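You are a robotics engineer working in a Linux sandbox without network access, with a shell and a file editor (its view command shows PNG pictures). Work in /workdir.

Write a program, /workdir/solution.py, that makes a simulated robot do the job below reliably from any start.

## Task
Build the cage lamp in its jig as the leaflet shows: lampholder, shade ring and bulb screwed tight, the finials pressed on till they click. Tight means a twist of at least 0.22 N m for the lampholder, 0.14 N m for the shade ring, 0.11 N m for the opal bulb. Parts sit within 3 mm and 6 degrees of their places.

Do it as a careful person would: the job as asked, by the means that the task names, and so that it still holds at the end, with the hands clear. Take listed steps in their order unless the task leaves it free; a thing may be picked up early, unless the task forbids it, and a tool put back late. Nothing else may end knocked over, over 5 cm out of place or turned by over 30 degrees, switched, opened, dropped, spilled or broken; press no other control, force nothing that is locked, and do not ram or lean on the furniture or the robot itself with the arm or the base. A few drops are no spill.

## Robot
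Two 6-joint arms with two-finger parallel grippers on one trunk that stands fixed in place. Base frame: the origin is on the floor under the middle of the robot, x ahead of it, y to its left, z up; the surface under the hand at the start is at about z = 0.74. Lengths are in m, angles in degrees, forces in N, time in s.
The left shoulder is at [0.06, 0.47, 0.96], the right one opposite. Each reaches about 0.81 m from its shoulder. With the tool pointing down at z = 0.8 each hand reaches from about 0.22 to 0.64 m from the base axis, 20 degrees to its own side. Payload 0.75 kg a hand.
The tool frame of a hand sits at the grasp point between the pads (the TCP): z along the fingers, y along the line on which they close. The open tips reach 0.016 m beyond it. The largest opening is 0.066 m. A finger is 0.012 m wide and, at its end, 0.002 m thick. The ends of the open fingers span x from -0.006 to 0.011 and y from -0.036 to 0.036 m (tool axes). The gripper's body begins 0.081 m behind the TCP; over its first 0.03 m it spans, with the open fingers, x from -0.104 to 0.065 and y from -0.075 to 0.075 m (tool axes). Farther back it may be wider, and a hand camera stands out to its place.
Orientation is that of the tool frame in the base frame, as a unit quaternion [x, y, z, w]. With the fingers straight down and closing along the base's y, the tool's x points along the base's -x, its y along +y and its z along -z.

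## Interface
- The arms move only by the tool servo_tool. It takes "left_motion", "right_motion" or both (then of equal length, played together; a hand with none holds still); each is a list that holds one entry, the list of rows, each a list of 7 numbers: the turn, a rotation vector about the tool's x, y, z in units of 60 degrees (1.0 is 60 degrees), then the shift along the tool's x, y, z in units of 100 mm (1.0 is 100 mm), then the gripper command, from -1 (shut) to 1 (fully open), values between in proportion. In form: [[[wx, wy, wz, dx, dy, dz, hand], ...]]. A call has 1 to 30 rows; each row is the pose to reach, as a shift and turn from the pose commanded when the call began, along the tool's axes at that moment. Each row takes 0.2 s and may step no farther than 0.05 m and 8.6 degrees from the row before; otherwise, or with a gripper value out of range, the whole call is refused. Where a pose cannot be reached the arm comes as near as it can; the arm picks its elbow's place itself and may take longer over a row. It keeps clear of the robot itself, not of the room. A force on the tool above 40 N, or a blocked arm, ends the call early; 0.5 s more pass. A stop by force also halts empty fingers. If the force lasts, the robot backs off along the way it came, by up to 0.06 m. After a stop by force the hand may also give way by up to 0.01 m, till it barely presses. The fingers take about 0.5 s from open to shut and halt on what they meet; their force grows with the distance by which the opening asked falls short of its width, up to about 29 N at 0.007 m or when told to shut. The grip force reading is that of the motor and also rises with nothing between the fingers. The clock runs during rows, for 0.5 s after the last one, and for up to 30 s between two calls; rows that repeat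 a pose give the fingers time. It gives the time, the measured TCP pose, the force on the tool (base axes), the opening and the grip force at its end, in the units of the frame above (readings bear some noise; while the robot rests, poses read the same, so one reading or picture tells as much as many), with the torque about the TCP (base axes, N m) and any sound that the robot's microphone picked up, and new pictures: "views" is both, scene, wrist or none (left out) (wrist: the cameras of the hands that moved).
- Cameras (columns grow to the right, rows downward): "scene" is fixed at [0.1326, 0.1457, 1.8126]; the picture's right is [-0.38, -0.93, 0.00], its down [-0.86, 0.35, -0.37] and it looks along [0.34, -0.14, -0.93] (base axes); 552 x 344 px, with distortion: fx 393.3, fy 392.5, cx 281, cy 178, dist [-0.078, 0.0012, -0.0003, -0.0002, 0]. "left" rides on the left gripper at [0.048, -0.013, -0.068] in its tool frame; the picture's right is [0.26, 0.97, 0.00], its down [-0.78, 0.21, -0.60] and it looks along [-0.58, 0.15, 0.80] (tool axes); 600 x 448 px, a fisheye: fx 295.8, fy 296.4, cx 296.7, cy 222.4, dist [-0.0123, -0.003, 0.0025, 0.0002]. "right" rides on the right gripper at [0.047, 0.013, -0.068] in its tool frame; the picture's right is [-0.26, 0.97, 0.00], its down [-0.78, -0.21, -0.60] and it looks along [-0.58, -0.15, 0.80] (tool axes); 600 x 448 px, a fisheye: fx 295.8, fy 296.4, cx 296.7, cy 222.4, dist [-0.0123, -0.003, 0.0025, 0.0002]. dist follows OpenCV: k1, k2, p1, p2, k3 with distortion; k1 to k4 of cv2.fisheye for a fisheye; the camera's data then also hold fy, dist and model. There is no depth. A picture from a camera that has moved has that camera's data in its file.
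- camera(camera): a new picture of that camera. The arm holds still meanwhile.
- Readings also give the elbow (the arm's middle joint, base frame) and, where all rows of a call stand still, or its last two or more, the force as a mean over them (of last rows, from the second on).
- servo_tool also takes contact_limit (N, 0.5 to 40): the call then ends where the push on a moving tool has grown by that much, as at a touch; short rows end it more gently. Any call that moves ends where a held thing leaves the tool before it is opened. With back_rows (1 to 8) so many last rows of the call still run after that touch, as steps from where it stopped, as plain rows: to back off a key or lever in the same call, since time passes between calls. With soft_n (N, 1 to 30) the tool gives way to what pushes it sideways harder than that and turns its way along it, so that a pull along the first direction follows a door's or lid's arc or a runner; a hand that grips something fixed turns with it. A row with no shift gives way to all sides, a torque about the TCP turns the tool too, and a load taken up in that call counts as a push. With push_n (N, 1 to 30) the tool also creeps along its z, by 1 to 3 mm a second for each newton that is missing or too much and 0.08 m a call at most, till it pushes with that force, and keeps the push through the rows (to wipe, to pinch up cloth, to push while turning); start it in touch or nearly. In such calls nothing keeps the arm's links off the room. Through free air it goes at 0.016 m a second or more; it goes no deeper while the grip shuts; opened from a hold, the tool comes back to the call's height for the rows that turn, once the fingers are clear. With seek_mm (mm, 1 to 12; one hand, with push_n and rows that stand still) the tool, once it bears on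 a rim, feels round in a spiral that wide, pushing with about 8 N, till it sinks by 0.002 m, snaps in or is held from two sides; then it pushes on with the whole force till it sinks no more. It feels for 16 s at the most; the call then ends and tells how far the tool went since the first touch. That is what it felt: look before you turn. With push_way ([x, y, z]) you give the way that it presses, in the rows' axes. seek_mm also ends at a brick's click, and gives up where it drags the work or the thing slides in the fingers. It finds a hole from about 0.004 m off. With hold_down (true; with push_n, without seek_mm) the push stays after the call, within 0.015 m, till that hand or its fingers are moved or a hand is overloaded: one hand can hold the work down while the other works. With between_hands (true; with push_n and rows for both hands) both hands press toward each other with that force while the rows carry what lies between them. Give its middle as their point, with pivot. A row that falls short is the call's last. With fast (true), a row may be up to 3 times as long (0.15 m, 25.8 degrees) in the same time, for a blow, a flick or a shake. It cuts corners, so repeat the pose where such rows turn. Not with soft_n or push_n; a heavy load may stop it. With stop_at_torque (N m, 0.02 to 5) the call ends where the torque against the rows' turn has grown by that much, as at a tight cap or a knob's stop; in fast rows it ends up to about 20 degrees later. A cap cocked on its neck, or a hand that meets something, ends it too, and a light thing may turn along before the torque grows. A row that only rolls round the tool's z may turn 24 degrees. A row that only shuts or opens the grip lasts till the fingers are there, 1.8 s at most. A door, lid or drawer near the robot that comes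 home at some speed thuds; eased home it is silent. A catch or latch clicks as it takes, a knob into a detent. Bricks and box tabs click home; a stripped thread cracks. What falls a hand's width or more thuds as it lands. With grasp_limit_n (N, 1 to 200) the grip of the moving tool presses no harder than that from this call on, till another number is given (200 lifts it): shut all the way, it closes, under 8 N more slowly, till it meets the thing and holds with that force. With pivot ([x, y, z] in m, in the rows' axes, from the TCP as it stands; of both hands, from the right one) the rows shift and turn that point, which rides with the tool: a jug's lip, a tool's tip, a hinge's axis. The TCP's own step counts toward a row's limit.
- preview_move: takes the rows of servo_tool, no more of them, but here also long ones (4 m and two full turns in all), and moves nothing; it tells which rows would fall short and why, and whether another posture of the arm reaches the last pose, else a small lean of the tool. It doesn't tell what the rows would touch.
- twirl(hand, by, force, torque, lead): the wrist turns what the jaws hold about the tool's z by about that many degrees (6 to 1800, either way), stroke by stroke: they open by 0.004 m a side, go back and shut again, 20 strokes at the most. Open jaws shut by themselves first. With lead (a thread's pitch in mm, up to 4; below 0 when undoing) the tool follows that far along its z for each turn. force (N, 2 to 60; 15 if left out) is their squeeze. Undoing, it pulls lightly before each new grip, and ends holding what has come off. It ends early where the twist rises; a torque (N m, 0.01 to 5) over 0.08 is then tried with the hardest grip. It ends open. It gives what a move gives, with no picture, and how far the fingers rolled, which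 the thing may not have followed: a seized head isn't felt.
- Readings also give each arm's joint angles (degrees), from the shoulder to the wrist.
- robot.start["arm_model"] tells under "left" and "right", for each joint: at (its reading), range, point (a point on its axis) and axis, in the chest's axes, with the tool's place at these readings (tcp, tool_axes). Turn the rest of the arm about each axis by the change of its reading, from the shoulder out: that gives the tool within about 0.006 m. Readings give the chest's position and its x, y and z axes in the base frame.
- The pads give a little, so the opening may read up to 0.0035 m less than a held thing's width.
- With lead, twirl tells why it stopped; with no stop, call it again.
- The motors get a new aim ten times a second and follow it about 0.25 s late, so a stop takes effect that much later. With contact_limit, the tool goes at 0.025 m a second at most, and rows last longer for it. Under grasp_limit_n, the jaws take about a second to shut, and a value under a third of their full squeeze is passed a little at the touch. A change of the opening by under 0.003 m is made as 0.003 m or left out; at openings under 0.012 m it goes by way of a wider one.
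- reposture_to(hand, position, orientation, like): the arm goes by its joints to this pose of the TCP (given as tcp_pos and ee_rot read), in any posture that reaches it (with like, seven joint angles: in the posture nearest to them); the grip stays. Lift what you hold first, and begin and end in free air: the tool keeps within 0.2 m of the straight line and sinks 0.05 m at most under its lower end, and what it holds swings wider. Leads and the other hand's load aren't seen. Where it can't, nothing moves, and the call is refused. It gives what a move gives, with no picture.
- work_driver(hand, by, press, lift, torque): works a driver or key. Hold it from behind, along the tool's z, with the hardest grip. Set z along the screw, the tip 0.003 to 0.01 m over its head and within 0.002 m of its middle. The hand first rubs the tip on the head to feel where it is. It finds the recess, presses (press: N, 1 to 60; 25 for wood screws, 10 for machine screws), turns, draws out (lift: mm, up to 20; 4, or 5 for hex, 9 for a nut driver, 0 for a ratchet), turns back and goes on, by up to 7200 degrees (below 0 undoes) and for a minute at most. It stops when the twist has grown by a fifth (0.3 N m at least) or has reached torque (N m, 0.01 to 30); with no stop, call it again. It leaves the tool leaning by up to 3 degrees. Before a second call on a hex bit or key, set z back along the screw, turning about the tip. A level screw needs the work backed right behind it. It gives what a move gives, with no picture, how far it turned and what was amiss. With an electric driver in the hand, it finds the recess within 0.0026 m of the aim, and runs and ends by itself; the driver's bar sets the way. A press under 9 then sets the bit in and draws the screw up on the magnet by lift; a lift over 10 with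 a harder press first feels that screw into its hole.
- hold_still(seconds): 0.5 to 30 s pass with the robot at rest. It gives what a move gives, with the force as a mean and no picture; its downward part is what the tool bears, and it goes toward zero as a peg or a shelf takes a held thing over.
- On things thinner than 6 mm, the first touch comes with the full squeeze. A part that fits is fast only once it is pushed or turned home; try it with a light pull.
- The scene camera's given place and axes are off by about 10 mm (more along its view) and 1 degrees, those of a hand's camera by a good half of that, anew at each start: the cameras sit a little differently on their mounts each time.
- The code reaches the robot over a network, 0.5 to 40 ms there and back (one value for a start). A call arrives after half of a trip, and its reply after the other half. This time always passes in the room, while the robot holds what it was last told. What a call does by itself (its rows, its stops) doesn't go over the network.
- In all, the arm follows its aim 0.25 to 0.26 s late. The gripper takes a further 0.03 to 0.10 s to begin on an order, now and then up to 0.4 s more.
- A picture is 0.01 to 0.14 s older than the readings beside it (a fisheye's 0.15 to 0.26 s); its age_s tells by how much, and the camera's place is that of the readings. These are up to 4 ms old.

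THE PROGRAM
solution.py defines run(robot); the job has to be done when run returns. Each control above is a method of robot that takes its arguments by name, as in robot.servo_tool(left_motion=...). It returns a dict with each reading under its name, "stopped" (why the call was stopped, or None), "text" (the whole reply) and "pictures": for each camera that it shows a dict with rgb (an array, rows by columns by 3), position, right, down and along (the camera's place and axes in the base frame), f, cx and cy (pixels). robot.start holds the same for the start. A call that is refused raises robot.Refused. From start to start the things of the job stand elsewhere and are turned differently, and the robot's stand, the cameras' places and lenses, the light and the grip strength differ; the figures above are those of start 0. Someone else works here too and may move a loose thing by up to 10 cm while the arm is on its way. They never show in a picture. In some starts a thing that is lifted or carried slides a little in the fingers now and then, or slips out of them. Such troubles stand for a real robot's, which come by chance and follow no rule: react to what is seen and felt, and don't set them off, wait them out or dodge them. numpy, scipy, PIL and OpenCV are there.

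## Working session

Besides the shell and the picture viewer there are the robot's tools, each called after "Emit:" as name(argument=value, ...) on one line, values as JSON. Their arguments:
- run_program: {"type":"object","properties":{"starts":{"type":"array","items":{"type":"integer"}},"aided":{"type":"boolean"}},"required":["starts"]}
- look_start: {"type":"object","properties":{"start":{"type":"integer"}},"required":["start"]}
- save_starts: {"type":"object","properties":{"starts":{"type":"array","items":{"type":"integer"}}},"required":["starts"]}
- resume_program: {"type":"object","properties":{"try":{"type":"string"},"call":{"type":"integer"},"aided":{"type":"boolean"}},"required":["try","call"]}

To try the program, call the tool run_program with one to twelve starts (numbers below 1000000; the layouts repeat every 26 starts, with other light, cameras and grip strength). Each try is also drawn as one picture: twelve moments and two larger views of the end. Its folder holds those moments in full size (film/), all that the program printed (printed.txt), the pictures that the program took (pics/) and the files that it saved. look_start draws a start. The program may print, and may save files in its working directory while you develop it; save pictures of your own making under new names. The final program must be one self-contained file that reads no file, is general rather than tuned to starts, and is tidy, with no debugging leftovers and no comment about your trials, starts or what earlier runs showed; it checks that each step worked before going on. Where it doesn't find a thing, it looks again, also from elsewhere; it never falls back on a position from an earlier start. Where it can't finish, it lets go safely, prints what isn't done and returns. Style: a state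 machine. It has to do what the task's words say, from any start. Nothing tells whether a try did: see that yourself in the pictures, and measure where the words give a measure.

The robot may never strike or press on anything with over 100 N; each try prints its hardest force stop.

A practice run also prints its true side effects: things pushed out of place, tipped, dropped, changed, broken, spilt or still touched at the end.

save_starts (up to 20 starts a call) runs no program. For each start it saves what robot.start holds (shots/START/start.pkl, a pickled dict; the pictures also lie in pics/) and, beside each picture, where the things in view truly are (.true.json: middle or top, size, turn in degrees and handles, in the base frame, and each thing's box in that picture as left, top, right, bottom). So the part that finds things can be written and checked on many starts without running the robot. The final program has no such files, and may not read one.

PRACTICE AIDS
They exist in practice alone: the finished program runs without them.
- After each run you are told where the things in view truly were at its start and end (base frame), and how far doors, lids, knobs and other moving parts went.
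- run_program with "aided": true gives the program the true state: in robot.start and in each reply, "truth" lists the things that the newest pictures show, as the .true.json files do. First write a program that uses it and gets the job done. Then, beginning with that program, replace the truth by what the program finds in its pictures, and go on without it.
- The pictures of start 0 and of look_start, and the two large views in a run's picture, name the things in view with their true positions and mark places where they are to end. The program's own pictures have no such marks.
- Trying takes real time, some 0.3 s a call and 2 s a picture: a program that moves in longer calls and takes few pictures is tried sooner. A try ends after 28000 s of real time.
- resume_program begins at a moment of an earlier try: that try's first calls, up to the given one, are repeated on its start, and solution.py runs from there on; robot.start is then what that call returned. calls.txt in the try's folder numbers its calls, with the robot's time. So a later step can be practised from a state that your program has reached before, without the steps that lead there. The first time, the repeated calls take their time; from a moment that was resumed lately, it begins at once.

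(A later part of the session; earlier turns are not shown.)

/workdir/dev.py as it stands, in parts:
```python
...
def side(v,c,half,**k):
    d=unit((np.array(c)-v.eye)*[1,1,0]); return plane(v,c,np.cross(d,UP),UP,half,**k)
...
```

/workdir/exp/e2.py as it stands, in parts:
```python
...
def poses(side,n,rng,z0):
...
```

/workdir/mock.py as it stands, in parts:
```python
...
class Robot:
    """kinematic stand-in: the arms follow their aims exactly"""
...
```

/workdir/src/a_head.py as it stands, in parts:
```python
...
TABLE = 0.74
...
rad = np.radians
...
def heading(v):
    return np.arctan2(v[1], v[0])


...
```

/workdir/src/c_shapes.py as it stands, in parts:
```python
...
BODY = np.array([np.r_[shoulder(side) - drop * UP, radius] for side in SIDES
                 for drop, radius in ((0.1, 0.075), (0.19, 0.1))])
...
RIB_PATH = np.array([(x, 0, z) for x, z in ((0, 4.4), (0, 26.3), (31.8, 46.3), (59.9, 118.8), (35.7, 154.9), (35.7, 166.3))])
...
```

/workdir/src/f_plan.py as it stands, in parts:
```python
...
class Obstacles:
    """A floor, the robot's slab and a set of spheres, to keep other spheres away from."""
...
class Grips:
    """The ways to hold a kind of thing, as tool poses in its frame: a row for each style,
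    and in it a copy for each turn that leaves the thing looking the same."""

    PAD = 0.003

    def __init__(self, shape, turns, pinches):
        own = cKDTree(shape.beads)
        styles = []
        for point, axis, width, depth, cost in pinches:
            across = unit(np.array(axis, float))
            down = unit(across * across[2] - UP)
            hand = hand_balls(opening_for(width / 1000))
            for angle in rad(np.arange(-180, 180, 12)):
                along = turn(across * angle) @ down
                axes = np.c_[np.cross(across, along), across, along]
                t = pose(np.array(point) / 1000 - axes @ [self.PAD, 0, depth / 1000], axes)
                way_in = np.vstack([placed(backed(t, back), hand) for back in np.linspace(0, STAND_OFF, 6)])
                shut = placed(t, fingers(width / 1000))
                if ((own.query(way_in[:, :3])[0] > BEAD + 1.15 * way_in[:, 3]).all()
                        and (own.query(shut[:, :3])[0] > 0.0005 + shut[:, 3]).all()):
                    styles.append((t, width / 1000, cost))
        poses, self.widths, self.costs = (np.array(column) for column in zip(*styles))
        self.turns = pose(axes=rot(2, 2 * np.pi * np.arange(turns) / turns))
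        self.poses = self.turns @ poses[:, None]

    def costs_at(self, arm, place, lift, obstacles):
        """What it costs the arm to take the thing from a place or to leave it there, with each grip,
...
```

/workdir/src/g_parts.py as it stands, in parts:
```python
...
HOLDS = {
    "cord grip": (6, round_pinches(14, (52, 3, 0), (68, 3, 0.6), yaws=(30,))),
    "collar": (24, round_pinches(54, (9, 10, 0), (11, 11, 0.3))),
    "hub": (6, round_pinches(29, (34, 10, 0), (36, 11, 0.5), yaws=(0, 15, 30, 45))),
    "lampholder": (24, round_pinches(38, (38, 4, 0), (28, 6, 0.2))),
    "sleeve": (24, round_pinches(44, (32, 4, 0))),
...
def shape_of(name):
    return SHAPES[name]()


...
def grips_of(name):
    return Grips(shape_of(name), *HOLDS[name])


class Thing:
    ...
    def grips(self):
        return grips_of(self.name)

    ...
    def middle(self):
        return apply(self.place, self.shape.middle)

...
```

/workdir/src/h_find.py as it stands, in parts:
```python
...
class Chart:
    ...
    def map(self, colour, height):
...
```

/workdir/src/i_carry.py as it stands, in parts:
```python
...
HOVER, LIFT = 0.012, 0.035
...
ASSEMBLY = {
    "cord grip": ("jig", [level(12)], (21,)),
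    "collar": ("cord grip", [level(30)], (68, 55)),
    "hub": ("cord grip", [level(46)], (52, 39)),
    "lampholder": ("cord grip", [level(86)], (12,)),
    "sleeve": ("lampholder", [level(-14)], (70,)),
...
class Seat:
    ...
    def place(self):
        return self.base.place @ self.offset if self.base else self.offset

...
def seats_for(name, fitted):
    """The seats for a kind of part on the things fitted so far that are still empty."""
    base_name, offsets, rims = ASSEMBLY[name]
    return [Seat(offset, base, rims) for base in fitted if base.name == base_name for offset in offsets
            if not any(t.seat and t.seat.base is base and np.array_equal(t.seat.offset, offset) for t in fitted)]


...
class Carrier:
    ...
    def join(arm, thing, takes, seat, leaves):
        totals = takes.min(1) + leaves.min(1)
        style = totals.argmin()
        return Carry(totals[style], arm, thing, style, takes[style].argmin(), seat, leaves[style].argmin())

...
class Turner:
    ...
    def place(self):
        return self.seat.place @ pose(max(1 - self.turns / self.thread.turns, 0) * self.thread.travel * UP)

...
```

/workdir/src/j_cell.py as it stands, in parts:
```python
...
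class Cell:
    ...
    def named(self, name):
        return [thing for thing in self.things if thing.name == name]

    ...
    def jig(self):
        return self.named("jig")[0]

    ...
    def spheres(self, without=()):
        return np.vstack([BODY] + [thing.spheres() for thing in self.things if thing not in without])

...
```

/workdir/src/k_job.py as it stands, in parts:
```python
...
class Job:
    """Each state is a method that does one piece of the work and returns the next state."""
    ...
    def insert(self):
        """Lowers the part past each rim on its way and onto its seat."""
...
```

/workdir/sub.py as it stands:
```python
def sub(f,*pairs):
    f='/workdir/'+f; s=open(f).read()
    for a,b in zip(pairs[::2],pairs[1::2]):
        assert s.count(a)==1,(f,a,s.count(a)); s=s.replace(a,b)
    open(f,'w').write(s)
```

View /workdir/runs/016_start0/film.png

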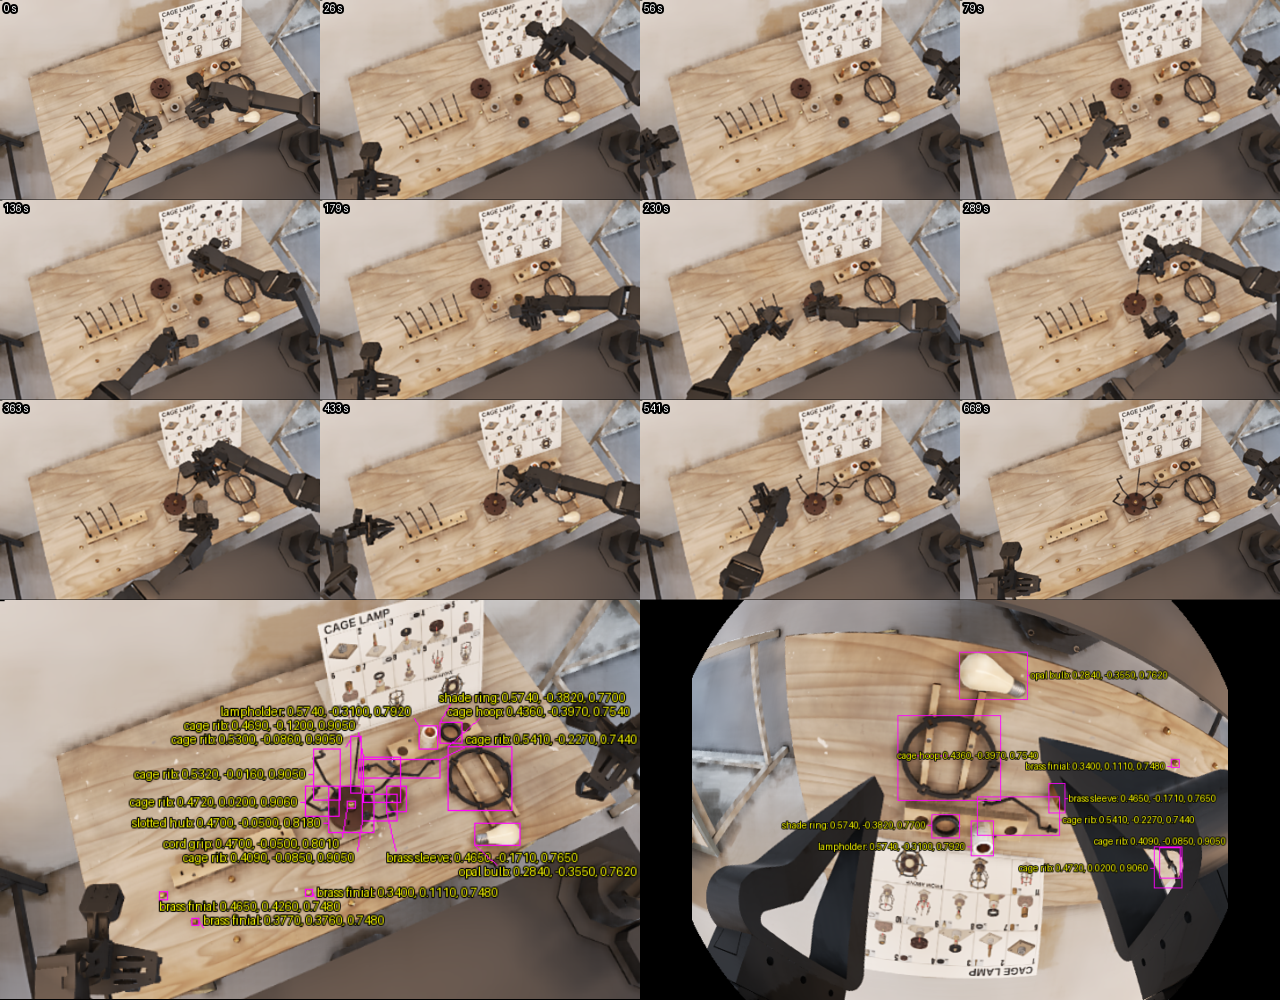

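```bash
cd /workdir; cat dev.py | head -30; cat > exp/t_rib.py <<'EOF'
import sys; sys.path.insert(0,'/workdir')
from mock import *
import dev
locs=[(0,.45),(0,.8),(1,.3),(1,.6),(1,.9),(2,.15),(2,.4),(2,.7),(3,.3),(3,.75),(4,.6)]
def pinches(loc,inplane):
    piece,share=loc; s,e=RIB_PATH[piece:piece+2]
    axis,width=((np.cross(e-s,(0,1,0)),5) if inplane else (np.array([0,1,0]),4))
    return [(s+share*(e-s),sign*axis,width,5,0) for sign in (1,-1)]
G={}
for loc in locs:
    for ip in (0,1):
        try: G[loc,ip]=Grips(shape_of('rib'),1,pinches(loc,ip))
        except ValueError: pass
print([(k,len(g.widths)) for k,g in G.items()])
def cellof(n):
    r=Robot(); job=Job(r); r.job=job; c=job.cell
    c.things=[Thing(a,b) for a,b in pickle.load(open('/workdir/shots/%d/found.pkl'%n,'rb'))]; c.floor=TABLE
    for name in list(ASSEMBLY)[:7]:
        t=c.named(name)[0]; s=seats_for(name,c.fitted)[0]; t.seat=s; t.place=s.place
    return c
print(' '*14,' '.join('%d/%-3d'%(l[0],l[1]*100)+'   ' for l in locs))
for n in map(int,sys.argv[1:]):
    c=cellof(n); print(n,c.jig.place[:2,3])
    ribs=c.named('rib')
    for k,seat in enumerate(seats_for('rib',c.fitted)):
        ob=Obstacles(c.spheres([ribs[k]]))
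        for arm in c.arms:
            row=[]
            for loc in locs:
                cs=[G[loc,ip].costs_at(arm,seat.place,seat.entry+HOVER,ob).min() if (loc,ip) in G else np.inf for ip in (0,1)]
                row.append(' '.join('%.1f'%x if x<9 else ' - ' for x in cs))
            if any('.' in x for x in row): print('  %5d %s  '%(round(np.degrees(heading(seat.place[:3,0]))),arm.side[0]),'| '.join(row))
        ribs[k].place=seat.place; ribs[k].seat=seat
EOF
export OMP_NUM_THREADS=1; time python exp/t_rib.py 0 21 9 10 17
```

```text
import glob,pickle,time,sys,os
for f in sorted(glob.glob('/workdir/src/[a-y]_*.py')): exec(compile(open(f).read(),f,'exec'))
np.set_printoptions(linewidth=220,suppress=True,precision=2)
def old_views(run,links,tags=None):
    L=[o for o in pickle.load(open(run+'/log.pkl','rb')) if o['pictures'] and 'time_s' in o and (tags is None or o['tag'] in tags)]
    for s,l in links.items():
        if l.mount is None:
            m=[inverse(told_pose(o,s))@told_camera(o['pictures'][s]) for o in L if o['side']==s]
            l.mount=pose(np.mean([a[:3,3] for a in m],0),Rotation.from_matrix([a[:3,:3] for a in m]).mean().as_matrix())
    V=[]
    for o in L:
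        v=View(links[o['side']],o['pictures'][o['side']],o[o['side']+'_width']); v.o=o; V.append(v)
    return V
def show_err(l):
    e=l.errors; print(l.side,'off',np.degrees(e[:6]),'tilt',np.degrees(e[6:8]),'shift',e[8:11]*1e3,'cam',np.degrees(e[11:14]),e[14:]*1e3)
def plane(v,o,u,w,half,size=500,gamma=0.7,tick=0.01,hw=None):
    """picture of plane through o; u right, w up"""
    hw=hw or half; n=int(size*hw/half)
    a=(np.arange(n)+0.5)/n*2*hw-hw; b=(np.arange(size)+0.5)/size*2*half-half
    P=np.array(o)+a[None,:,None]*np.array(u)-b[:,None,None]*np.array(w)
    px=v.project(P).astype(np.float32); im=cv2.remap(v.rgb,px,None,cv2.INTER_CUBIC)
    im=np.ascontiguousarray((255*(np.clip(im,0,255)/255)**gamma).astype(np.uint8)[...,::-1]); ov=im.copy()
    for k in range(-int(max(half,hw)/tick),int(max(half,hw)/tick)+1):
        x=int((k*tick+hw)/(2*hw)*n); y=int((half-k*tick)/(2*half)*size); c=(0,0,255) if k==0 else (255,100,0)
        cv2.line(ov,(x,0),(x,size),c); cv2.line(ov,(0,y),(n,y),c)
        if k%(1 if half/tick<7 else 2)==0:
            cv2.putText(im,'%g'%round(k*tick*1e3),(x+2,12),0,0.4,(0,120,0)); cv2.putText(im,'%g'%round(k*tick*1e3),(2,y-2),0,0.4,(0,120,0))
    return cv2.addWeighted(im,0.7,ov,0.3,0)
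def grid(ims,cols,out='/workdir/v/a.png'):
    h=max(i.shape[0] for i in ims); w=max(i.shape[1] for i in ims)
[(((0, 0.45), 0), 12), (((0, 0.45), 1), 12), (((0, 0.8), 0), 23), (((1, 0.3), 0), 29), (((1, 0.3), 1), 26), (((1, 0.6), 0), 32), (((1, 0.6), 1), 26), (((1, 0.9), 0), 33), (((2, 0.15), 0), 31), (((2, 0.15), 1), 30), (((2, 0.4), 0), 32), (((2, 0.4), 1), 30), (((2, 0.7), 0), 31), (((2, 0.7), 1), 30), (((3, 0.3), 0), 43), (((3, 0.3), 1), 30), (((3, 0.75), 0), 43), (((3, 0.75), 1), 30), (((4, 0.6), 0), 14)]
               0/45     0/80     1/30     1/60     1/90     2/15     2/40     2/70     3/30     3/75     4/60    
0 [ 0.47 -0.04]
     30 l    -   - |  -   - |  -  2.4|  -  2.5|  -   - |  -  0.3|  -  0.4|  -  0.4|  -  0.8|  -  4.9|  -   - 
     30 r    -   - |  -   - |  -   - |  -   - |  -   - |  -   - |  -   - |  -   - | 2.4 1.1| 1.3  - | 0.8  - 
    -30 l    -   - |  -   - |  -   - |  -   - |  -   - |  -   - |  -   - |  -   - |  -   - | 3.1  - |  -   - 
    -30 r    -   - |  -   - |  -  0.6|  -  0.8|  -   - |  -  0.2|  -  0.3|  -  0.3|  -  1.5| 3.0 1.5|  -   - 
     90 l   3.6  - | 2.0  - | 1.8 1.7| 0.8 1.2| 0.8  - | 0.4 0.3| 0.1 0.4| 0.1 0.4| 0.1 0.4| 0.1 0.4| 0.2  - 
     90 r    -   - |  -   - |  -   - |  -   - |  -   - |  -  0.7|  -  0.7|  -  0.9|  -  0.3| 2.6 0.5| 1.2  - 
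    -90 r   3.6  - | 1.5  - | 1.4 2.1| 0.9 1.6| 0.7  - | 0.5 1.0| 0.2 0.9| 0.1 0.9| 0.0 0.4| 0.1 0.5| 0.2  - 
    150 l    -   - | 2.3  - | 2.2 0.4| 1.4  - | 1.4  - | 0.6  - | 0.1  - | 0.0  - | 0.0  - | 0.0  - | 0.0  - 
    150 r    -   - |  -   - |  -  1.2| 1.0 1.4| 1.1  - | 1.0 0.3| 1.1 1.7|  -  1.3|  -  1.1|  -  1.4|  -   - 
   -150 r    -   - | 3.2  - | 3.1  - | 2.4  - | 2.0  - | 1.4  - | 0.2  - | 0.0  - | 0.0  - | 0.0  - | 0.0  - 
21 [0.53 0.  ]
     30 l    -   - |  -   - |  -  2.3|  -  2.3|  -   - |  -  0.4|  -  0.6|  -  0.9|  -  1.0|  -  3.7|  -   - 
     30 r    -   - |  -   - |  -   - |  -   - |  -   - |  -   - |  -   - |  -   - |  -   - | 3.2  - |  -   - 
    -30 l    -   - |  -   - |  -   - |  -   - |  -   - |  -   - |  -   - |  -   - |  -   - | 3.2  - |  -   - 
    -30 r    -   - |  -   - |  -  0.9|  -  0.7|  -   - |  -  0.4|  -  0.5|  -  0.5|  -  1.0|  -  1.5|  -   - 
     90 l   3.3  - | 1.7  - | 1.6 2.0| 0.7 1.5| 0.7  - | 0.4 0.4| 0.2 0.7| 0.2 0.6| 0.2 0.5| 0.3 0.4| 0.2  - 
     90 r    -   - |  -   - |  -   - |  -   - |  -   - |  -   - |  -   - |  -   - |  -  1.0|  -  0.8|  -   - 
    -90 l    -   - |  -   - |  -   - |  -   - |  -   - |  -   - |  -   - |  -   - |  -  1.0|  -  0.8|  -   - 
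    -90 r   3.3  - | 1.2  - | 1.1 2.0| 0.7 1.5| 0.7  - | 0.4 0.4| 0.2 0.7| 0.2 0.6| 0.2 0.5| 0.3 0.4| 0.2  - 
    150 l   5.1  - | 2.9  - | 2.7 0.4| 2.1 0.5| 1.6  - | 1.0 1.5| 0.1  - | 0.0  - | 0.0  - | 0.0  - | 0.0  - 
    150 r    -   - |  -   - |  -  1.1|  -  1.3|  -   - |  -  0.1|  -  1.1|  -  0.8|  -  1.0|  -  1.4|  -   - 
   -150 r   5.1  - | 2.9  - | 2.8  - | 2.1  - | 1.6  - | 1.0  - | 0.1  - | 0.0  - | 0.0  - | 0.0  - | 0.0  - 
9 [ 0.52 -0.15]
     30 r    -   - |  -   - |  -   - |  -   - |  -   - |  -   - |  -   - |  -   - |  -  0.9| 0.8  - | 0.1  - 
    -30 r    -   - |  -   - |  -  0.5|  -  0.6|  -   - |  -  0.2|  -  0.3|  -  0.3|  -  1.2| 0.6 1.2| 0.5  - 
     90 l    -   - |  -   - |  -  1.3|  -  1.0| 1.1  - | 0.9 0.7| 0.8 0.6| 0.7 0.5| 0.7 1.2| 0.8 1.4|  -   - 
     90 r    -   - |  -   - |  -  0.8|  -  0.5|  -   - |  -  0.3|  -  0.3|  -  0.3|  -  0.8| 0.9 0.8| 0.5  - 
    -90 r   3.3  - | 1.3  - | 1.2 1.7| 0.8 2.0| 0.6  - | 0.4 1.5| 0.3 1.5| 0.1 1.5| 0.1 0.5| 0.1 0.6| 0.2  - 
    150 l    -   - | 1.5  - | 1.4  - | 0.6  - | 0.6  - | 0.3  - | 0.3  - | 0.2  - | 0.4  - | 0.3  - |  -   - 
    150 r   3.0  - | 1.1  - | 1.0 1.4| 0.7 1.8| 0.5  - | 0.4 1.1| 0.3 1.9| 0.2 1.8| 0.2 0.9| 0.2 1.2| 0.2  - 
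   -150 r    -   - |  -   - |  -   - |  -   - |  -   - | 2.6  - | 0.7  - | 0.0  - | 0.0  - | 0.0  - | 0.0  - 
10 [ 0.37 -0.1 ]
     30 l    -   - |  -   - |  -  2.7|  -  2.9|  -   - |  -  0.1|  -  0.4|  -  0.3|  -  0.5|  -  1.7|  -   - 
     30 r    -   - |  -   - |  -  2.0|  -  0.9|  -   - |  -  0.5|  -  0.6|  -  0.7| 0.3 0.4| 0.0 0.4| 0.0  - 
    -30 l    -   - |  -   - |  -   - |  -   - |  -   - |  -   - |  -   - |  -   - |  -   - | 2.9  - |  -   - 
    -30 r    -   - |  -   - |  -  0.7|  -  0.9|  -   - |  -  0.3| 1.0 0.5| 0.8 0.5| 0.1 1.5| 0.1 1.5| 0.1  - 
     90 l   4.2  - | 2.5  - | 2.4 2.1| 1.1 2.4| 1.1  - | 0.4 0.4| 0.1 0.4| 0.0 0.4| 0.0 0.4| 0.1 0.5| 0.1  - 
     90 r    -   - |  -   - |  -  0.6|  -  0.4|  -   - |  -  0.2|  -  0.3|  -  0.3| 0.1 0.5| 0.0 0.6| 0.1  - 
    -90 r   4.1  - | 2.1  - | 1.8 2.5| 1.4 2.3| 0.8  - | 0.6 0.9| 0.3 0.9| 0.1 0.8| 0.0 0.5| 0.0 0.5| 0.0  - 
    150 l    -   - |  -   - |  -   - | 1.0  - | 1.0  - | 0.4  - | 0.1  - | 0.0  - | 0.0  - | 0.1  - | 0.1  - 
    150 r    -   - |  -   - |  -   - | 0.8  - | 0.8  - | 0.6 0.5| 0.2 1.5| 0.2 1.2| 0.1 1.4| 0.1 1.7| 0.1  - 
   -150 r    -   - |  -   - |  -   - | 2.5  - | 2.4  - | 1.4  - | 0.4  - | 0.0  - | 0.0  - | 0.0  - | 0.0  - 
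17 [0.47 0.05]
     30 l    -   - |  -   - |  -  2.3|  -  2.4|  -   - |  -  0.2|  -  0.5|  -  0.4|  -   - | 2.8 3.7|  -   - 
     30 r    -   - |  -   - |  -   - |  -   - |  -   - |  -   - |  -   - |  -   - |  -   - | 3.2  - |  -   - 
    -30 l    -   - |  -   - |  -   - |  -   - |  -   - |  -   - |  -   - |  -   - |  -   - | 1.3  - | 0.6  - 
    -30 r    -   - |  -   - |  -  0.6|  -  0.8|  -   - |  -  0.3|  -  0.2|  -  0.3|  -  0.8|  -  1.6|  -   - 
     90 l   3.6  - | 2.0  - | 1.9 2.1| 1.0 1.5| 1.0  - | 0.5 1.0| 0.2 0.9| 0.1 0.9| 0.0 0.4| 0.1 0.5| 0.2  - 
    -90 l    -   - |  -   - |  -  2.1|  -   - |  -   - |  -  0.7|  -  0.7|  -  0.8|  -  0.3|  -  0.5| 1.4  - 
    -90 r   3.6  - | 1.4  - | 1.3 1.7| 0.8 1.3| 0.8  - | 0.4 0.3| 0.1 0.4| 0.1 0.4| 0.1 0.4| 0.1 0.4| 0.2  - 
    150 l    -   - | 3.2  - | 3.1 0.5| 2.4 0.4| 2.3  - | 1.4 0.2| 0.2 0.2| 0.0 0.2| 0.0  - | 0.0  - | 0.0  - 
    150 r    -   - |  -   - |  -  0.9|  -  1.3|  -   - |  -  0.1|  -  0.6|  -  0.4|  -  1.4|  -  1.7|  -   - 
   -150 l    -   - |  -   - |  -   - | 1.0  - | 1.0  - | 0.9  - | 1.0  - |  -   - |  -   - |  -   - |  -   - 
   -150 r    -   - | 2.4  - | 2.2  - | 1.4  - | 1.4  - | 0.6  - | 0.1  - | 0.0  - | 0.0  - | 0.0  - | 0.0  - 
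real	0m10.616s
user	0m10.299s
sys	0m0.130s
```

```bash
cd /workdir; cat src/[a-y]_*.py > /tmp/cur.py; diff <(grep -v '^$' /tmp/cur.py) <(grep -v '^$' runs/016_start0/solution.py) | grep -v '^> ' | head -30; sed -n '/def pass_rim/,/def sink_to/p' runs/016_start0/solution.py; grep -h -A12 "^INSERT rib" runs/01[345]*/log.txt | cut -c1-120 | grep -v camera | head -60
```

```text
1750a1751,1882
    def pass_rim(self, rim, failures):
        """Lowers the thing past a rim, with slanting stabs and then with rocking where it catches."""
        arm, name, mouth = self.arm, self.thing.name, apply(self.goal, rim * UP)
        if self.height > rim + 0.006:
            arm.slide(self.tool(rim + 0.003), 0.01)
            arm.arrive(arm.joints(self.tool(rim + 0.003)))
        arm.slide(self.tool(rim - 0.006), 0.004)
        outward = heading(mouth - shoulder(arm.side))
        sign, spread = (1 if name in PEGS else -1), 0.0008 + 0.0002 * min(failures, 3)
        for attempt, (aside, twist) in enumerate(((0, 0), (1, 1), (-1, -1), (0.5, -1), (-0.5, 1))):
            if self.height < rim - 0.003:
                break
            tool = turned(self.tool(rim), (not self.thing.round) * rad(twist * (0.5 if name == "hoop" else 2)) * UP, mouth)
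            if attempt < 2 or name in LIGHT:
                tool = shifted(tool, polar(aside * spread, outward + np.pi / 2))
                arm.stab(tool, mouth, polar(1, outward), 0 if name in ("hoop", "finial") else sign * rad(3))
            else:
                stroke = sign * np.array([-0.0025, 0.003 + 0.02 * (mouth[2] - TABLE - 0.033)])
                arm.rock(tool, mouth, polar(1, outward + rad(130 * attempt + 50 * failures - 260)), stroke, rad(4))
        return self.height < rim - 0.003

    def sink_to(self, height):
INSERT rib (call 302, 780s, cpu 34)
  304 781.5s servo l6  seat[-1.2 -0.2 22.4][-0.0 0.4 0.1] w5.0 F[-3 3 -1] T[0.09 -0.01 0.06]  
  305 783.8s servo l9  seat[4.2 -1.4 20.2][-1.0 -0.0 0.3] w5.0 F[6 -6 2] T[0.12 0.08 0.08]  
  306 786.8s servo l12  seat[1.5 -1.1 20.9][-6.8 2.4 0.5] w5.0 F[3 -2 -2] T[-0.16 -0.18 -0.09]  
  307 790.7s servo l17  seat[3.6 5.5 18.4][-0.1 0.6 1.2] w5.1 F[-5 7 4] T[-0.25 0.05 -0.09]  
  308 794.0s servo l14  seat[1.7 5.4 22.9][6.9 -1.7 0.0] w5.0 F[-4 5 -2] T[0.01 -0.14 -0.06]  
  309 798.0s servo l17  seat[5.0 5.7 19.4][-0.2 0.5 0.9] w5.0 F[10 -10 3] T[0.14 0.08 0.12]  
  310 803.9s servo l27  seat[3.8 -0.2 18.8][-1.8 -6.4 0.0] w5.0 F[5 -5 -2] T[-0.10 -0.06 -0.16]  
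  311 807.8s servo l17  seat[-0.8 5.6 9.8][0.7 1.1 0.6] w5.0 F[-5 8 1] T[-0.20 -0.11 -0.09]  
  312 810.4s servo l10  seat[5.8 2.4 -0.8][-0.3 -0.1 0.4] w5.0 F[1 1 -0] T[-0.16 -0.04 -0.15]  
RELEASE rib (call 312, 810s, cpu 34)
  313 811.3s servo l1  hold[-1.0 -0.6 3.3][-0.5 1.8 0.1] w23.0 F[5 -5 2] T[0.13 0.15 0.13]  
  314 814.0s servo l11  hold[-0.7 0.3 -45.8][-0.6 1.9 -0.0] w23.0 F[0 -0 -2] T[-0.05 -0.07 -0.06]  
--
INSERT rib (call 337, 869s, cpu 36)
  339 870.8s servo r6  seat[-1.9 0.2 22.0][-0.0 0.1 0.0] w5.0 F[-6 -2 -2] T[0.06 -0.15 -0.12]  
  340 872.7s servo r7  seat[-1.1 -0.4 14.7][-0.2 -0.0 0.2] w5.0 F[-8 -3 -2] T[0.15 -0.26 -0.28]  
  341 874.9s servo r8  seat[3.8 -0.6 -1.3][0.4 0.1 -0.7] w5.0 F[2 0 1] T[0.07 0.12 0.01]  
RELEASE rib (call 341, 875s, cpu 36)
  342 875.8s servo r1  hold[1.3 1.4 2.8][-0.2 0.3 -1.4] w23.0 F[4 1 1] T[0.04 0.04 -0.01]  
  343 878.1s servo r9  hold[2.6 1.6 -47.3][-0.1 0.5 -1.3] w23.0 F[-7 -2 -3] T[0.04 -0.15 -0.19]  
VERIFY rib (call 343, 878s, cpu 36)
  FIT 0345_29_rib 2 rib 0.71/254 d[1.9 -0.2 -0.9][1.8 1.9 0.2] e[0.6 0.6 0.8 0.1 0.3 0.5] | jig 0.00 drift [1.6 -0.2 0.2
CHOOSE rib (call 343, 878s, cpu 36)
  PLAN rib left cost 1.2 lean 52>51
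--
INSERT rib (call 358, 918s, cpu 40)
  360 920.1s servo l6  seat[-0.7 -0.8 25.9][-0.3 0.2 0.1] w5.0 F[-0 -0 -0] T[0.13 0.10 0.16]  
  361 922.6s servo l9  seat[2.2 -0.9 20.3][-0.8 0.0 0.5] w5.0 F[1 -3 2] T[0.09 0.02 0.18]  
  362 927.1s servo l20  seat[3.3 -2.4 23.6][-5.3 -5.0 -0.1] w5.0 F[4 -6 -2] T[0.04 0.01 0.13]  
  363 931.0s servo l17  seat[2.1 3.1 18.9][-0.2 0.4 0.7] w5.0 F[-6 8 5] T[-0.07 0.05 0.03]  
  364 935.4s servo l19  seat[-2.1 2.5 24.2][5.0 5.2 -0.0] w5.0 F[1 -3 -1] T[0.27 0.00 0.13]  
  365 939.3s servo l17  seat[5.8 5.9 17.9][-0.2 0.5 1.3] w5.0 F[8 -9 0] T[0.08 -0.09 0.20]  
  366 941.8s servo l10  seat[2.2 2.0 25.2][4.7 -4.7 0.2] w5.0 F[2 -5 -0] T[0.12 0.04 0.19]  
  367 945.8s servo l17  seat[0.8 1.1 18.9][-0.5 0.5 0.4] w5.0 F[6 -8 1] T[0.06 0.09 0.22]  
  SETBACK the rib did not go in
RECOVER rib (call 367, 946s, cpu 40)
  368 947.5s servo l6  seat[-0.6 1.4 29.2][-0.3 1.0 0.4] w5.0 F[2 -3 -2] T[-0.03 0.07 0.07]  
BRING rib (call 368, 948s, cpu 40)
--
INSERT rib (call 369, 949s, cpu 41)
  372 952.9s servo l16  seat[0.7 1.2 24.1][-0.3 0.2 0.4] w5.0 F[0 0 -1] T[-0.06 0.11 0.01]  
  373 955.0s servo l8  seat[2.6 -1.6 21.8][-1.0 -0.1 0.3] w5.0 F[-0 1 0] T[-0.10 0.14 -0.10]  
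  374 957.5s servo l10  seat[-2.0 -1.9 21.7][-5.2 5.4 0.1] w5.0 F[0 0 -2] T[-0.12 -0.07 -0.15]  
  375 961.5s servo l17  seat[4.5 4.6 19.5][-0.5 0.3 1.0] w5.0 F[-4 8 6] T[-0.04 -0.11 -0.04]  
  376 965.0s servo l15  seat[3.1 0.1 23.7][-0.8 -6.8 3.3] w5.0 F[2 -1 -1] T[-0.04 0.10 0.06]  
  377 968.9s servo l17  seat[2.1 0.0 19.7][-0.6 0.5 3.6] w5.0 F[-6 10 5] T[0.04 -0.05 0.14]  
  378 973.1s servo l18  seat[-3.0 -1.2 21.9][0.2 7.3 -3.2] w5.0 F[2 -3 -2] T[0.02 -0.06 -0.03]  
  379 977.0s servo l17  seat[5.1 5.0 17.7][-0.3 0.4 -1.7] w5.1 F[7 -9 -1] T[-0.16 0.00 0.04]  
  SETBACK the rib did not go in
RECOVER rib (call 379, 977s, cpu 41)
  380 978.7s servo l6  seat[3.9 3.9 28.7][-0.3 0.8 -1.8] w5.0 F[4 -7 -2] T[0.09 0.07 0.23]  
BRING rib (call 380, 979s, cpu 41)
--
INSERT rib (call 381, 980s, cpu 41)
  384 983.9s servo l15  seat[0.7 1.5 23.3][-0.2 0.3 0.0] w5.0 F[-0 1 -0] T[-0.05 0.05 -0.08]  
  385 986.1s servo l8  seat[2.7 -0.8 22.0][-0.9 -0.1 0.3] w5.0 F[1 -2 2] T[0.07 0.02 0.22]  
  386 989.6s servo l15  seat[2.1 -2.1 23.5][-4.9 -5.0 0.0] w5.0 F[2 -3 -2] T[0.05 -0.03 0.07]  
  387 993.5s servo l17  seat[1.8 0.7 19.8][-0.7 0.6 0.3] w5.0 F[-6 9 6] T[-0.04 -0.07 0.15]  
  388 997.5s servo l17  seat[-1.2 2.0 22.8][4.6 5.4 0.3] w5.0 F[0 1 -1] T[-0.17 0.11 -0.18]  
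```

```bash
cd /workdir; cat src/h_find.py; cat v/mock/{9,21,6,15}.txt | cut -c1-900
```

```text
# ----------------------------------------------------------------- finding

BLACK = ((-1.05, 0.0, -0.07), (0.35, 0.1, 0.12))
BROWN = ((-0.82, 0.24, 0.12), (0.3, 0.08, 0.1))
BRASS = ((-0.55, 0.22, 0.45), (0.5, 0.15, 0.15))
WHITE = ((0.25, -0.09, -0.16), (0.14, 0.1, 0.1))

# For each kind of thing: its colour with its spread, and the turns about x that it can rest in.
LOOKS = {
    "leaflet": (WHITE, (0,)), "cord grip": (BRASS, (0, 86)), "collar": (BLACK, (0,)), "hub": (BROWN, (0,)),
    "lampholder": (WHITE, (0, 90)), "sleeve": (BRASS, (0, 90)), "shade ring": (BLACK, (0,)),
    "bulb": (WHITE, (80,)), "rib": (BLACK, (90, -90)), "hoop": (BLACK, (0,)), "finial": (BRASS, (0, 90)),
}


def likeness(view, pixels, colour):
    return np.exp(-0.5 * (((sample(view.tint, pixels) - colour[0]) / colour[1]) ** 2).sum(-1))


def rests(name):
    """The poses in which a kind of thing can rest on the origin: upright, on its side, or both."""
    shape = shape_of(name)
    for tilt in LOOKS[name][1]:
        rest = pose(axes=rot(0, rad(tilt)))
        yield shifted(rest, -np.r_[apply(rest, shape.middle)[:2], apply(rest, shape.points)[:, 2].min()]) if tilt else rest


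class Chart:
    """Maps of the table from above that show where several views see a colour at a height."""

    CELL = 0.003

    def __init__(self, views, low, high):
        self.views, self.maps = views, {}
        self.flat = np.stack(np.meshgrid(*(np.arange(a, b, self.CELL) for a, b in zip(low, high)), indexing="ij"), -1)

    def map(self, colour, height):
        key = colour, round(height / 0.005)
        if key not in self.maps:
            points = np.dstack([self.flat, np.full(self.flat.shape[:2], TABLE + 0.005 * key[1])])
            total, count = np.zeros((2,) + points.shape[:2], np.float32)
            for view in self.views:
                near = norm(points - view.eye, axis=-1) < 0.6
                pixels = view.project(points[near])
                shown = view.shows(pixels)
                total[near] += shown * likeness(view, pixels, colour)
                count[near] += shown
            self.maps[key] = total / (count + 0.3)
        return self.maps[key]

    def spots(self, colour, beads, level, yaws, most, allowed):
        """The allowed places and yaws at which beads cover the colour best, each with its score."""
        height = min(beads[:, 2].max() * 0.7, 0.03)
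        half = int(norm(beads[:, :2], axis=1).max() / self.CELL) + 6

        def footprint(points):
            cells = np.zeros((2 * half + 1,) * 2, np.float32)
            cells[tuple(np.rint(points[:, :2].T / self.CELL).astype(int) + half)] = 1
            return cv2.morphologyEx(cells, cv2.MORPH_CLOSE, np.ones((5, 5)))

        scores = []
        for yaw in yaws:
            points = beads @ rot(2, yaw).T
            inner = footprint(points[points[:, 2] < 0.06])
            outer = cv2.dilate(inner, np.ones((9, 9))) * (1 - cv2.dilate(footprint(points), np.ones((3, 3))))
            kernel = inner / inner.sum() - 1.3 * outer / outer.sum()
            scores.append(cv2.filter2D(self.map(colour, level + height), -1, kernel, borderType=cv2.BORDER_CONSTANT))
        best, which = np.max(scores, 0), np.argmax(scores, 0)
        peaks = np.argwhere((best == cv2.dilate(best, np.ones((9, 9)))) & (best > 0.05))
        found = [(best[i, j], pose(np.r_[self.flat[i, j], TABLE + level], rot(2, yaws[which[i, j]]))) for i, j in peaks]
        return sorted((spot for spot in found if allowed(spot[1][:3, 3])), key=lambda spot: -spot[0])[:most]

    def guesses(self, name, levels, most, allowed):
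        """Likely poses of a kind of thing that rests at an allowed place on one of the levels.
        They come in groups that differ by turns or slides that hardly show on the chart."""
        found = []
        for rest in rests(name):
            lying, beads = rest[2, 2] < 1, apply(rest, shape_of(name).beads)
            yaws = rad(np.arange(0, 360, 15) if lying else np.arange(-21, 22, 3) if name == "leaflet" else [0])
            turns = rad([0, 180] if lying else [0, 15, 30, 45] if symmetry(name) == 6 else [0])
            slides = np.outer(np.arange(-0.24, 0.25, 0.04) if name == "leaflet" else [0], (0, 1, 0))
            spots = [spot for level in levels for spot in self.spots(LOOKS[name][0], beads, level, yaws, most, allowed)]
            found += [place @ pose(slides, rot(2, turns)) @ rest for _, place in sorted(spots, key=lambda spot: -spot[0])[:most]]
        return found

    def jig_guesses(self):
        """Likely poses of the jig, from the row of rib feet beside it."""
        feet = np.vstack([np.r_[home[:2, 3], 0.04] + ring(0.003, 0, 8) for home in RIB_HOMES])
        return [place for _, place in self.spots(BLACK, feet, 0, rad(np.arange(-9, 10, 1.5)), 5, any)]


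def best_views(views, point, most=5):
    seeing = [view for view in views if view.shows(view.project(point[None]))[0]]
    return sorted(seeing, key=lambda view: norm(view.eye - point))[:most]


def try_guess(name, guess, ways, views, spheres):
    """How well a thing near a guessed pose agrees with the views, and the pose that agrees best."""
    thing = Thing(name, guess)
    views = best_views(views, thing.middle)
    if not views:
        return 0.0, guess
    fit = Fit([Guess([thing], ways)], views, lambda _: spheres)
    support, place = fit.support[thing], fit.places[thing]
    if name == "finial":  # So small an outline fits many a speck.
        support *= min(1, np.mean([likeness(view, view.project(apply(place, thing.shape.beads)), BRASS) for view in views]) / 0.45)
    return support, place
9 SETBACK in choose no way was found to carry the collar
9 [ 0.52 -0.15] cpu 7 sim 28 calls 16 pics 5  cord:r0.5(12>12)
   routes 3, 0s, slow: 
21 SETBACK in choose no way was found to carry the hub
21 [0.53 0.  ] cpu 7 sim 68 calls 30 pics 10  cord:r2.3(35>36) coll:r0.9(36>36)
   routes 7, 1s, slow: 
6 SETBACK in choose no way was found to carry the hub
6 [ 0.48 -0.14] cpu 8 sim 114 calls 49 pics 12  fini:r1.3(24>24)* fini:r0.6(12>12)* cord:r0.4(23>24) coll:r0.4(24>24)
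   routes 11, 1s, slow: 
15 SETBACK in choose no way was found to carry the finial
15 [ 0.52 -0.15] cpu 48 sim 782 calls 290 pics 95  cord:r0.5(23>24) coll:r0.3(12>12) hub:r0.0(12>12) lamp:r0.0(12>12) slee:r1.0(36>36) shad:r0.5(12>12) bulb:r1.1(35>48) rib:l1.0(73>37)+r1.0(33>36) rib:l1.3(45>25)+r1.3(52>51) rib:l2.1(62>62) [bring 10s] rib:l0.8(45>36)+r0.8(14>12) rib:l1.1(45>36)+r1.1(14>12) rib:l2.0(57>34)+r2.0(3>0) hoop:r0.2(12>12) fini:r0.5(12>12) fini:r0.8(24>24) fini:r0.9(24>24) fini:l0.5(0>0)* fini:r0.6(12>12)
   routes 80, 21s, slow: 4s/0.022/-1/0.0 4s/0.022/-1/0.0 2s/0.022/3/1.3 2s/0.022/3/1.2
```

```bash
cd /workdir; cat > exp/t_take.py <<'EOF'
import sys; sys.path.insert(0,'/workdir')
from mock import *
for n in map(int,sys.argv[1:]):
    r=Robot(); job=Job(r); r.job=job; c=job.cell
    c.things=[Thing(a,b) for a,b in pickle.load(open('/workdir/shots/%d/found.pkl'%n,'rb'))]; c.floor=TABLE
    line=''
    for t in list(c.things):
        if t.name not in HOLDS or t.name=='rib': continue
        ob=Obstacles(c.spheres([t])); free=Obstacles(BODY)
        k=[t.grips.costs_at(a,t.place,LIFT,ob).min() for a in c.arms]; f=[t.grips.costs_at(a,t.place,LIFT,free).min() for a in c.arms]
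        if min(k)>1.2:
            near=sorted((cKDTree(o.spheres()[:,:2]).query(t.middle[:2])[0],o.name) for o in c.things if o is not t)[:2]
            line+='\n    %s %s cost %s free %s near %s'%(t.name,np.round(t.middle*1e3),np.round(k,1),np.round(f,1),[(b,round(a*1e3)) for a,b in near])
    print(n,np.round(c.jig.place[:2,3]*1e3),line)
EOF
export OMP_NUM_THREADS=1; python exp/t_take.py $(seq 0 23)
```

```text
0 [471. -45.] 
1 [514.  47.] 
2 [ 418. -102.] 
    finial [519. -29. 748.] cost [inf 1.5] free [0.2 0. ] near [('jig', 52), ('sleeve', 54)]
3 [430. -97.] 
    finial [636. 163. 748.] cost [inf inf] free [0.1 inf] near [('rib', 121), ('rib', 128)]
4 [ 518. -102.] 
5 [422.   7.] 
    finial [592.  -1. 748.] cost [2.7 2.2] free [2.1 2.2] near [('finial', 77), ('leaflet', 82)]
    finial [660. 301. 748.] cost [inf inf] free [ 0. inf] near [('finial', 143), ('rib', 157)]
6 [ 477. -143.] 
    hub [674. -40. 760.] cost [inf inf] free [inf inf] near [('rib', 130), ('finial', 133)]
7 [ 522. -149.] 
    finial [741. 272. 748.] cost [inf inf] free [2.3 inf] near [('rib', 134), ('rib', 144)]
8 [424.  43.] 
    sleeve [ 605. -203.  765.] cost [inf 1.7] free [inf  0.] near [('racks', 49), ('leaflet', 53)]
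    bulb [593. -21. 761.] cost [inf inf] free [inf 0.3] near [('leaflet', 83), ('racks', 112)]
    finial [556. 214. 748.] cost [inf inf] free [ 0. inf] near [('rib', 44), ('rib', 60)]
9 [ 520. -148.] 
    collar [630. -49. 748.] cost [inf inf] free [inf 1.8] near [('rib', 71), ('jig', 73)]
10 [ 372. -100.] 
11 [417. -98.] 
12 [422. -51.] 
    finial [559. 142. 748.] cost [inf inf] free [ 0. inf] near [('rib', 54), ('rib', 58)]
13 [ 466. -105.] 
14 [465.   2.] 
    finial [627.  91. 748.] cost [inf inf] free [0.2 inf] near [('leaflet', 75), ('rib', 107)]
15 [ 523. -153.] 
    finial [762. 274. 748.] cost [inf inf] free [inf inf] near [('rib', 152), ('rib', 163)]
    finial [691. 115. 748.] cost [inf inf] free [inf inf] near [('rib', 81), ('rib', 94)]
16 [415. -53.] 
    bulb [ 587. -299.  762.] cost [inf 1.8] free [inf  0.] near [('racks', 39), ('lampholder', 42)]
    lampholder [ 518. -292.  783.] cost [inf inf] free [inf  0.] near [('racks', 2), ('cord grip', 35)]
    finial [621. 175. 748.] cost [inf inf] free [ 0. inf] near [('finial', 96), ('rib', 118)]
    finial [566. 261. 748.] cost [ 2. inf] free [ 0. inf] near [('rib', 62), ('rib', 79)]
17 [468.  50.] 
    finial [589. 439. 748.] cost [2.4 inf] free [ 0. inf] near [('rib', 44), ('rib', 45)]
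    finial [662. 234. 748.] cost [inf inf] free [0.1 inf] near [('rib', 110), ('rib', 113)]
18 [413.  54.] 
19 [519.  -3.] 
    cord grip [ 621. -199.  793.] cost [inf 1.7] free [inf  0.] near [('racks', 2), ('lampholder', 32)]
    finial [609.  83. 748.] cost [inf inf] free [0.2 inf] near [('jig', 50), ('racks', 72)]
    finial [648. 285. 748.] cost [inf inf] free [ 0. inf] near [('rib', 47), ('rib', 48)]
20 [422. -50.] 
21 [525.   0.] 
    cord grip [ 630. -195.  793.] cost [inf 1.5] free [inf 0.1] near [('racks', 2), ('lampholder', 33)]
    hub [654. -39. 760.] cost [inf inf] free [inf inf] near [('jig', 76), ('racks', 127)]
    bulb [ 634. -438.  762.] cost [inf inf] free [inf  0.] near [('racks', 25), ('shade ring', 75)]
22 [ 467. -100.] 
23 [ 467. -102.] 
```

```bash
cd /workdir; cp -r src src_ctx8; cat sub.py; python - <<'EOF'
from sub import sub
sub('src/f_plan.py',
"""    PAD = 0.003
""","""    PAD = 0.003
    ANGLES = rad(np.r_[np.arange(-180, 180, 12), np.outer((1, -1), (30, 40, 44, 52)).ravel()])
""",
"""            for angle in rad(np.arange(-180, 180, 12)):""","""            for angle in self.ANGLES:""")
EOF
export OMP_NUM_THREADS=1; python exp/t_take.py 6 7 9 15 21; python - <<'EOF'
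from dev import *
for n in HOLDS:
    g=grips_of(n); print(n,len(g.widths), sorted(set(np.round(np.degrees(np.arccos(-.99999*g.poses[:,0,2,2]))).astype(int).tolist())) if n!='rib' else '')
EOF
```

```text
def sub(f,*pairs):
    f='/workdir/'+f; s=open(f).read()
    for a,b in zip(pairs[::2],pairs[1::2]):
        assert s.count(a)==1,(f,a,s.count(a)); s=s.replace(a,b)
    open(f,'w').write(s)
6 [ 477. -143.] 
    hub [674. -40. 760.] cost [inf inf] free [inf inf] near [('rib', 130), ('finial', 133)]
7 [ 522. -149.] 
    finial [741. 272. 748.] cost [inf inf] free [0.5 inf] near [('rib', 134), ('rib', 144)]
9 [ 520. -148.] 
    collar [630. -49. 748.] cost [inf 1.3] free [inf 0.4] near [('rib', 71), ('jig', 73)]
15 [ 523. -153.] 
    finial [762. 274. 748.] cost [inf inf] free [inf inf] near [('rib', 152), ('rib', 163)]
    finial [691. 115. 748.] cost [inf inf] free [inf inf] near [('rib', 81), ('rib', 94)]
21 [525.   0.] 
    cord grip [ 630. -195.  793.] cost [inf 1.5] free [inf  0.] near [('racks', 2), ('lampholder', 33)]
    bulb [ 634. -438.  762.] cost [inf inf] free [inf  0.] near [('racks', 25), ('shade ring', 75)]
cord grip 63 [0, 12, 24, 30, 36, 40, 44, 48, 52, 60, 72, 84, 96, 108, 120, 132, 168, 180]
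collar 76 [0, 12, 24, 30, 36, 40, 44, 48, 52, 60, 72, 84, 96, 108, 120, 132, 144, 156, 168, 180]
hub 92 [0, 12, 24, 30, 36, 40, 44, 48, 52, 60, 72]
lampholder 76 [0, 12, 24, 30, 36, 40, 44, 48, 52, 60, 72, 84, 96, 108, 120, 132, 144, 156, 168, 180]
sleeve 38 [0, 12, 24, 30, 36, 40, 44, 48, 52, 60, 72, 84, 96, 108, 120, 132, 144, 156, 168, 180]
shade ring 76 [0, 12, 24, 30, 36, 40, 44, 48, 52, 60, 72, 84, 96, 108, 120, 132, 144, 156, 168, 180]
bulb 55 [0, 12, 24, 30, 36, 40, 44, 48, 52, 60, 72, 84, 96, 108, 120, 132, 144, 156, 168, 180]
rib 443 
hoop 126 [0, 12, 24, 30, 36, 40, 44, 48, 52, 132, 144, 156, 168, 180]
finial 76 [0, 12, 24, 30, 36, 40, 44, 48, 52, 60, 72, 84, 96, 108, 120, 132, 144, 156, 168, 180]
```

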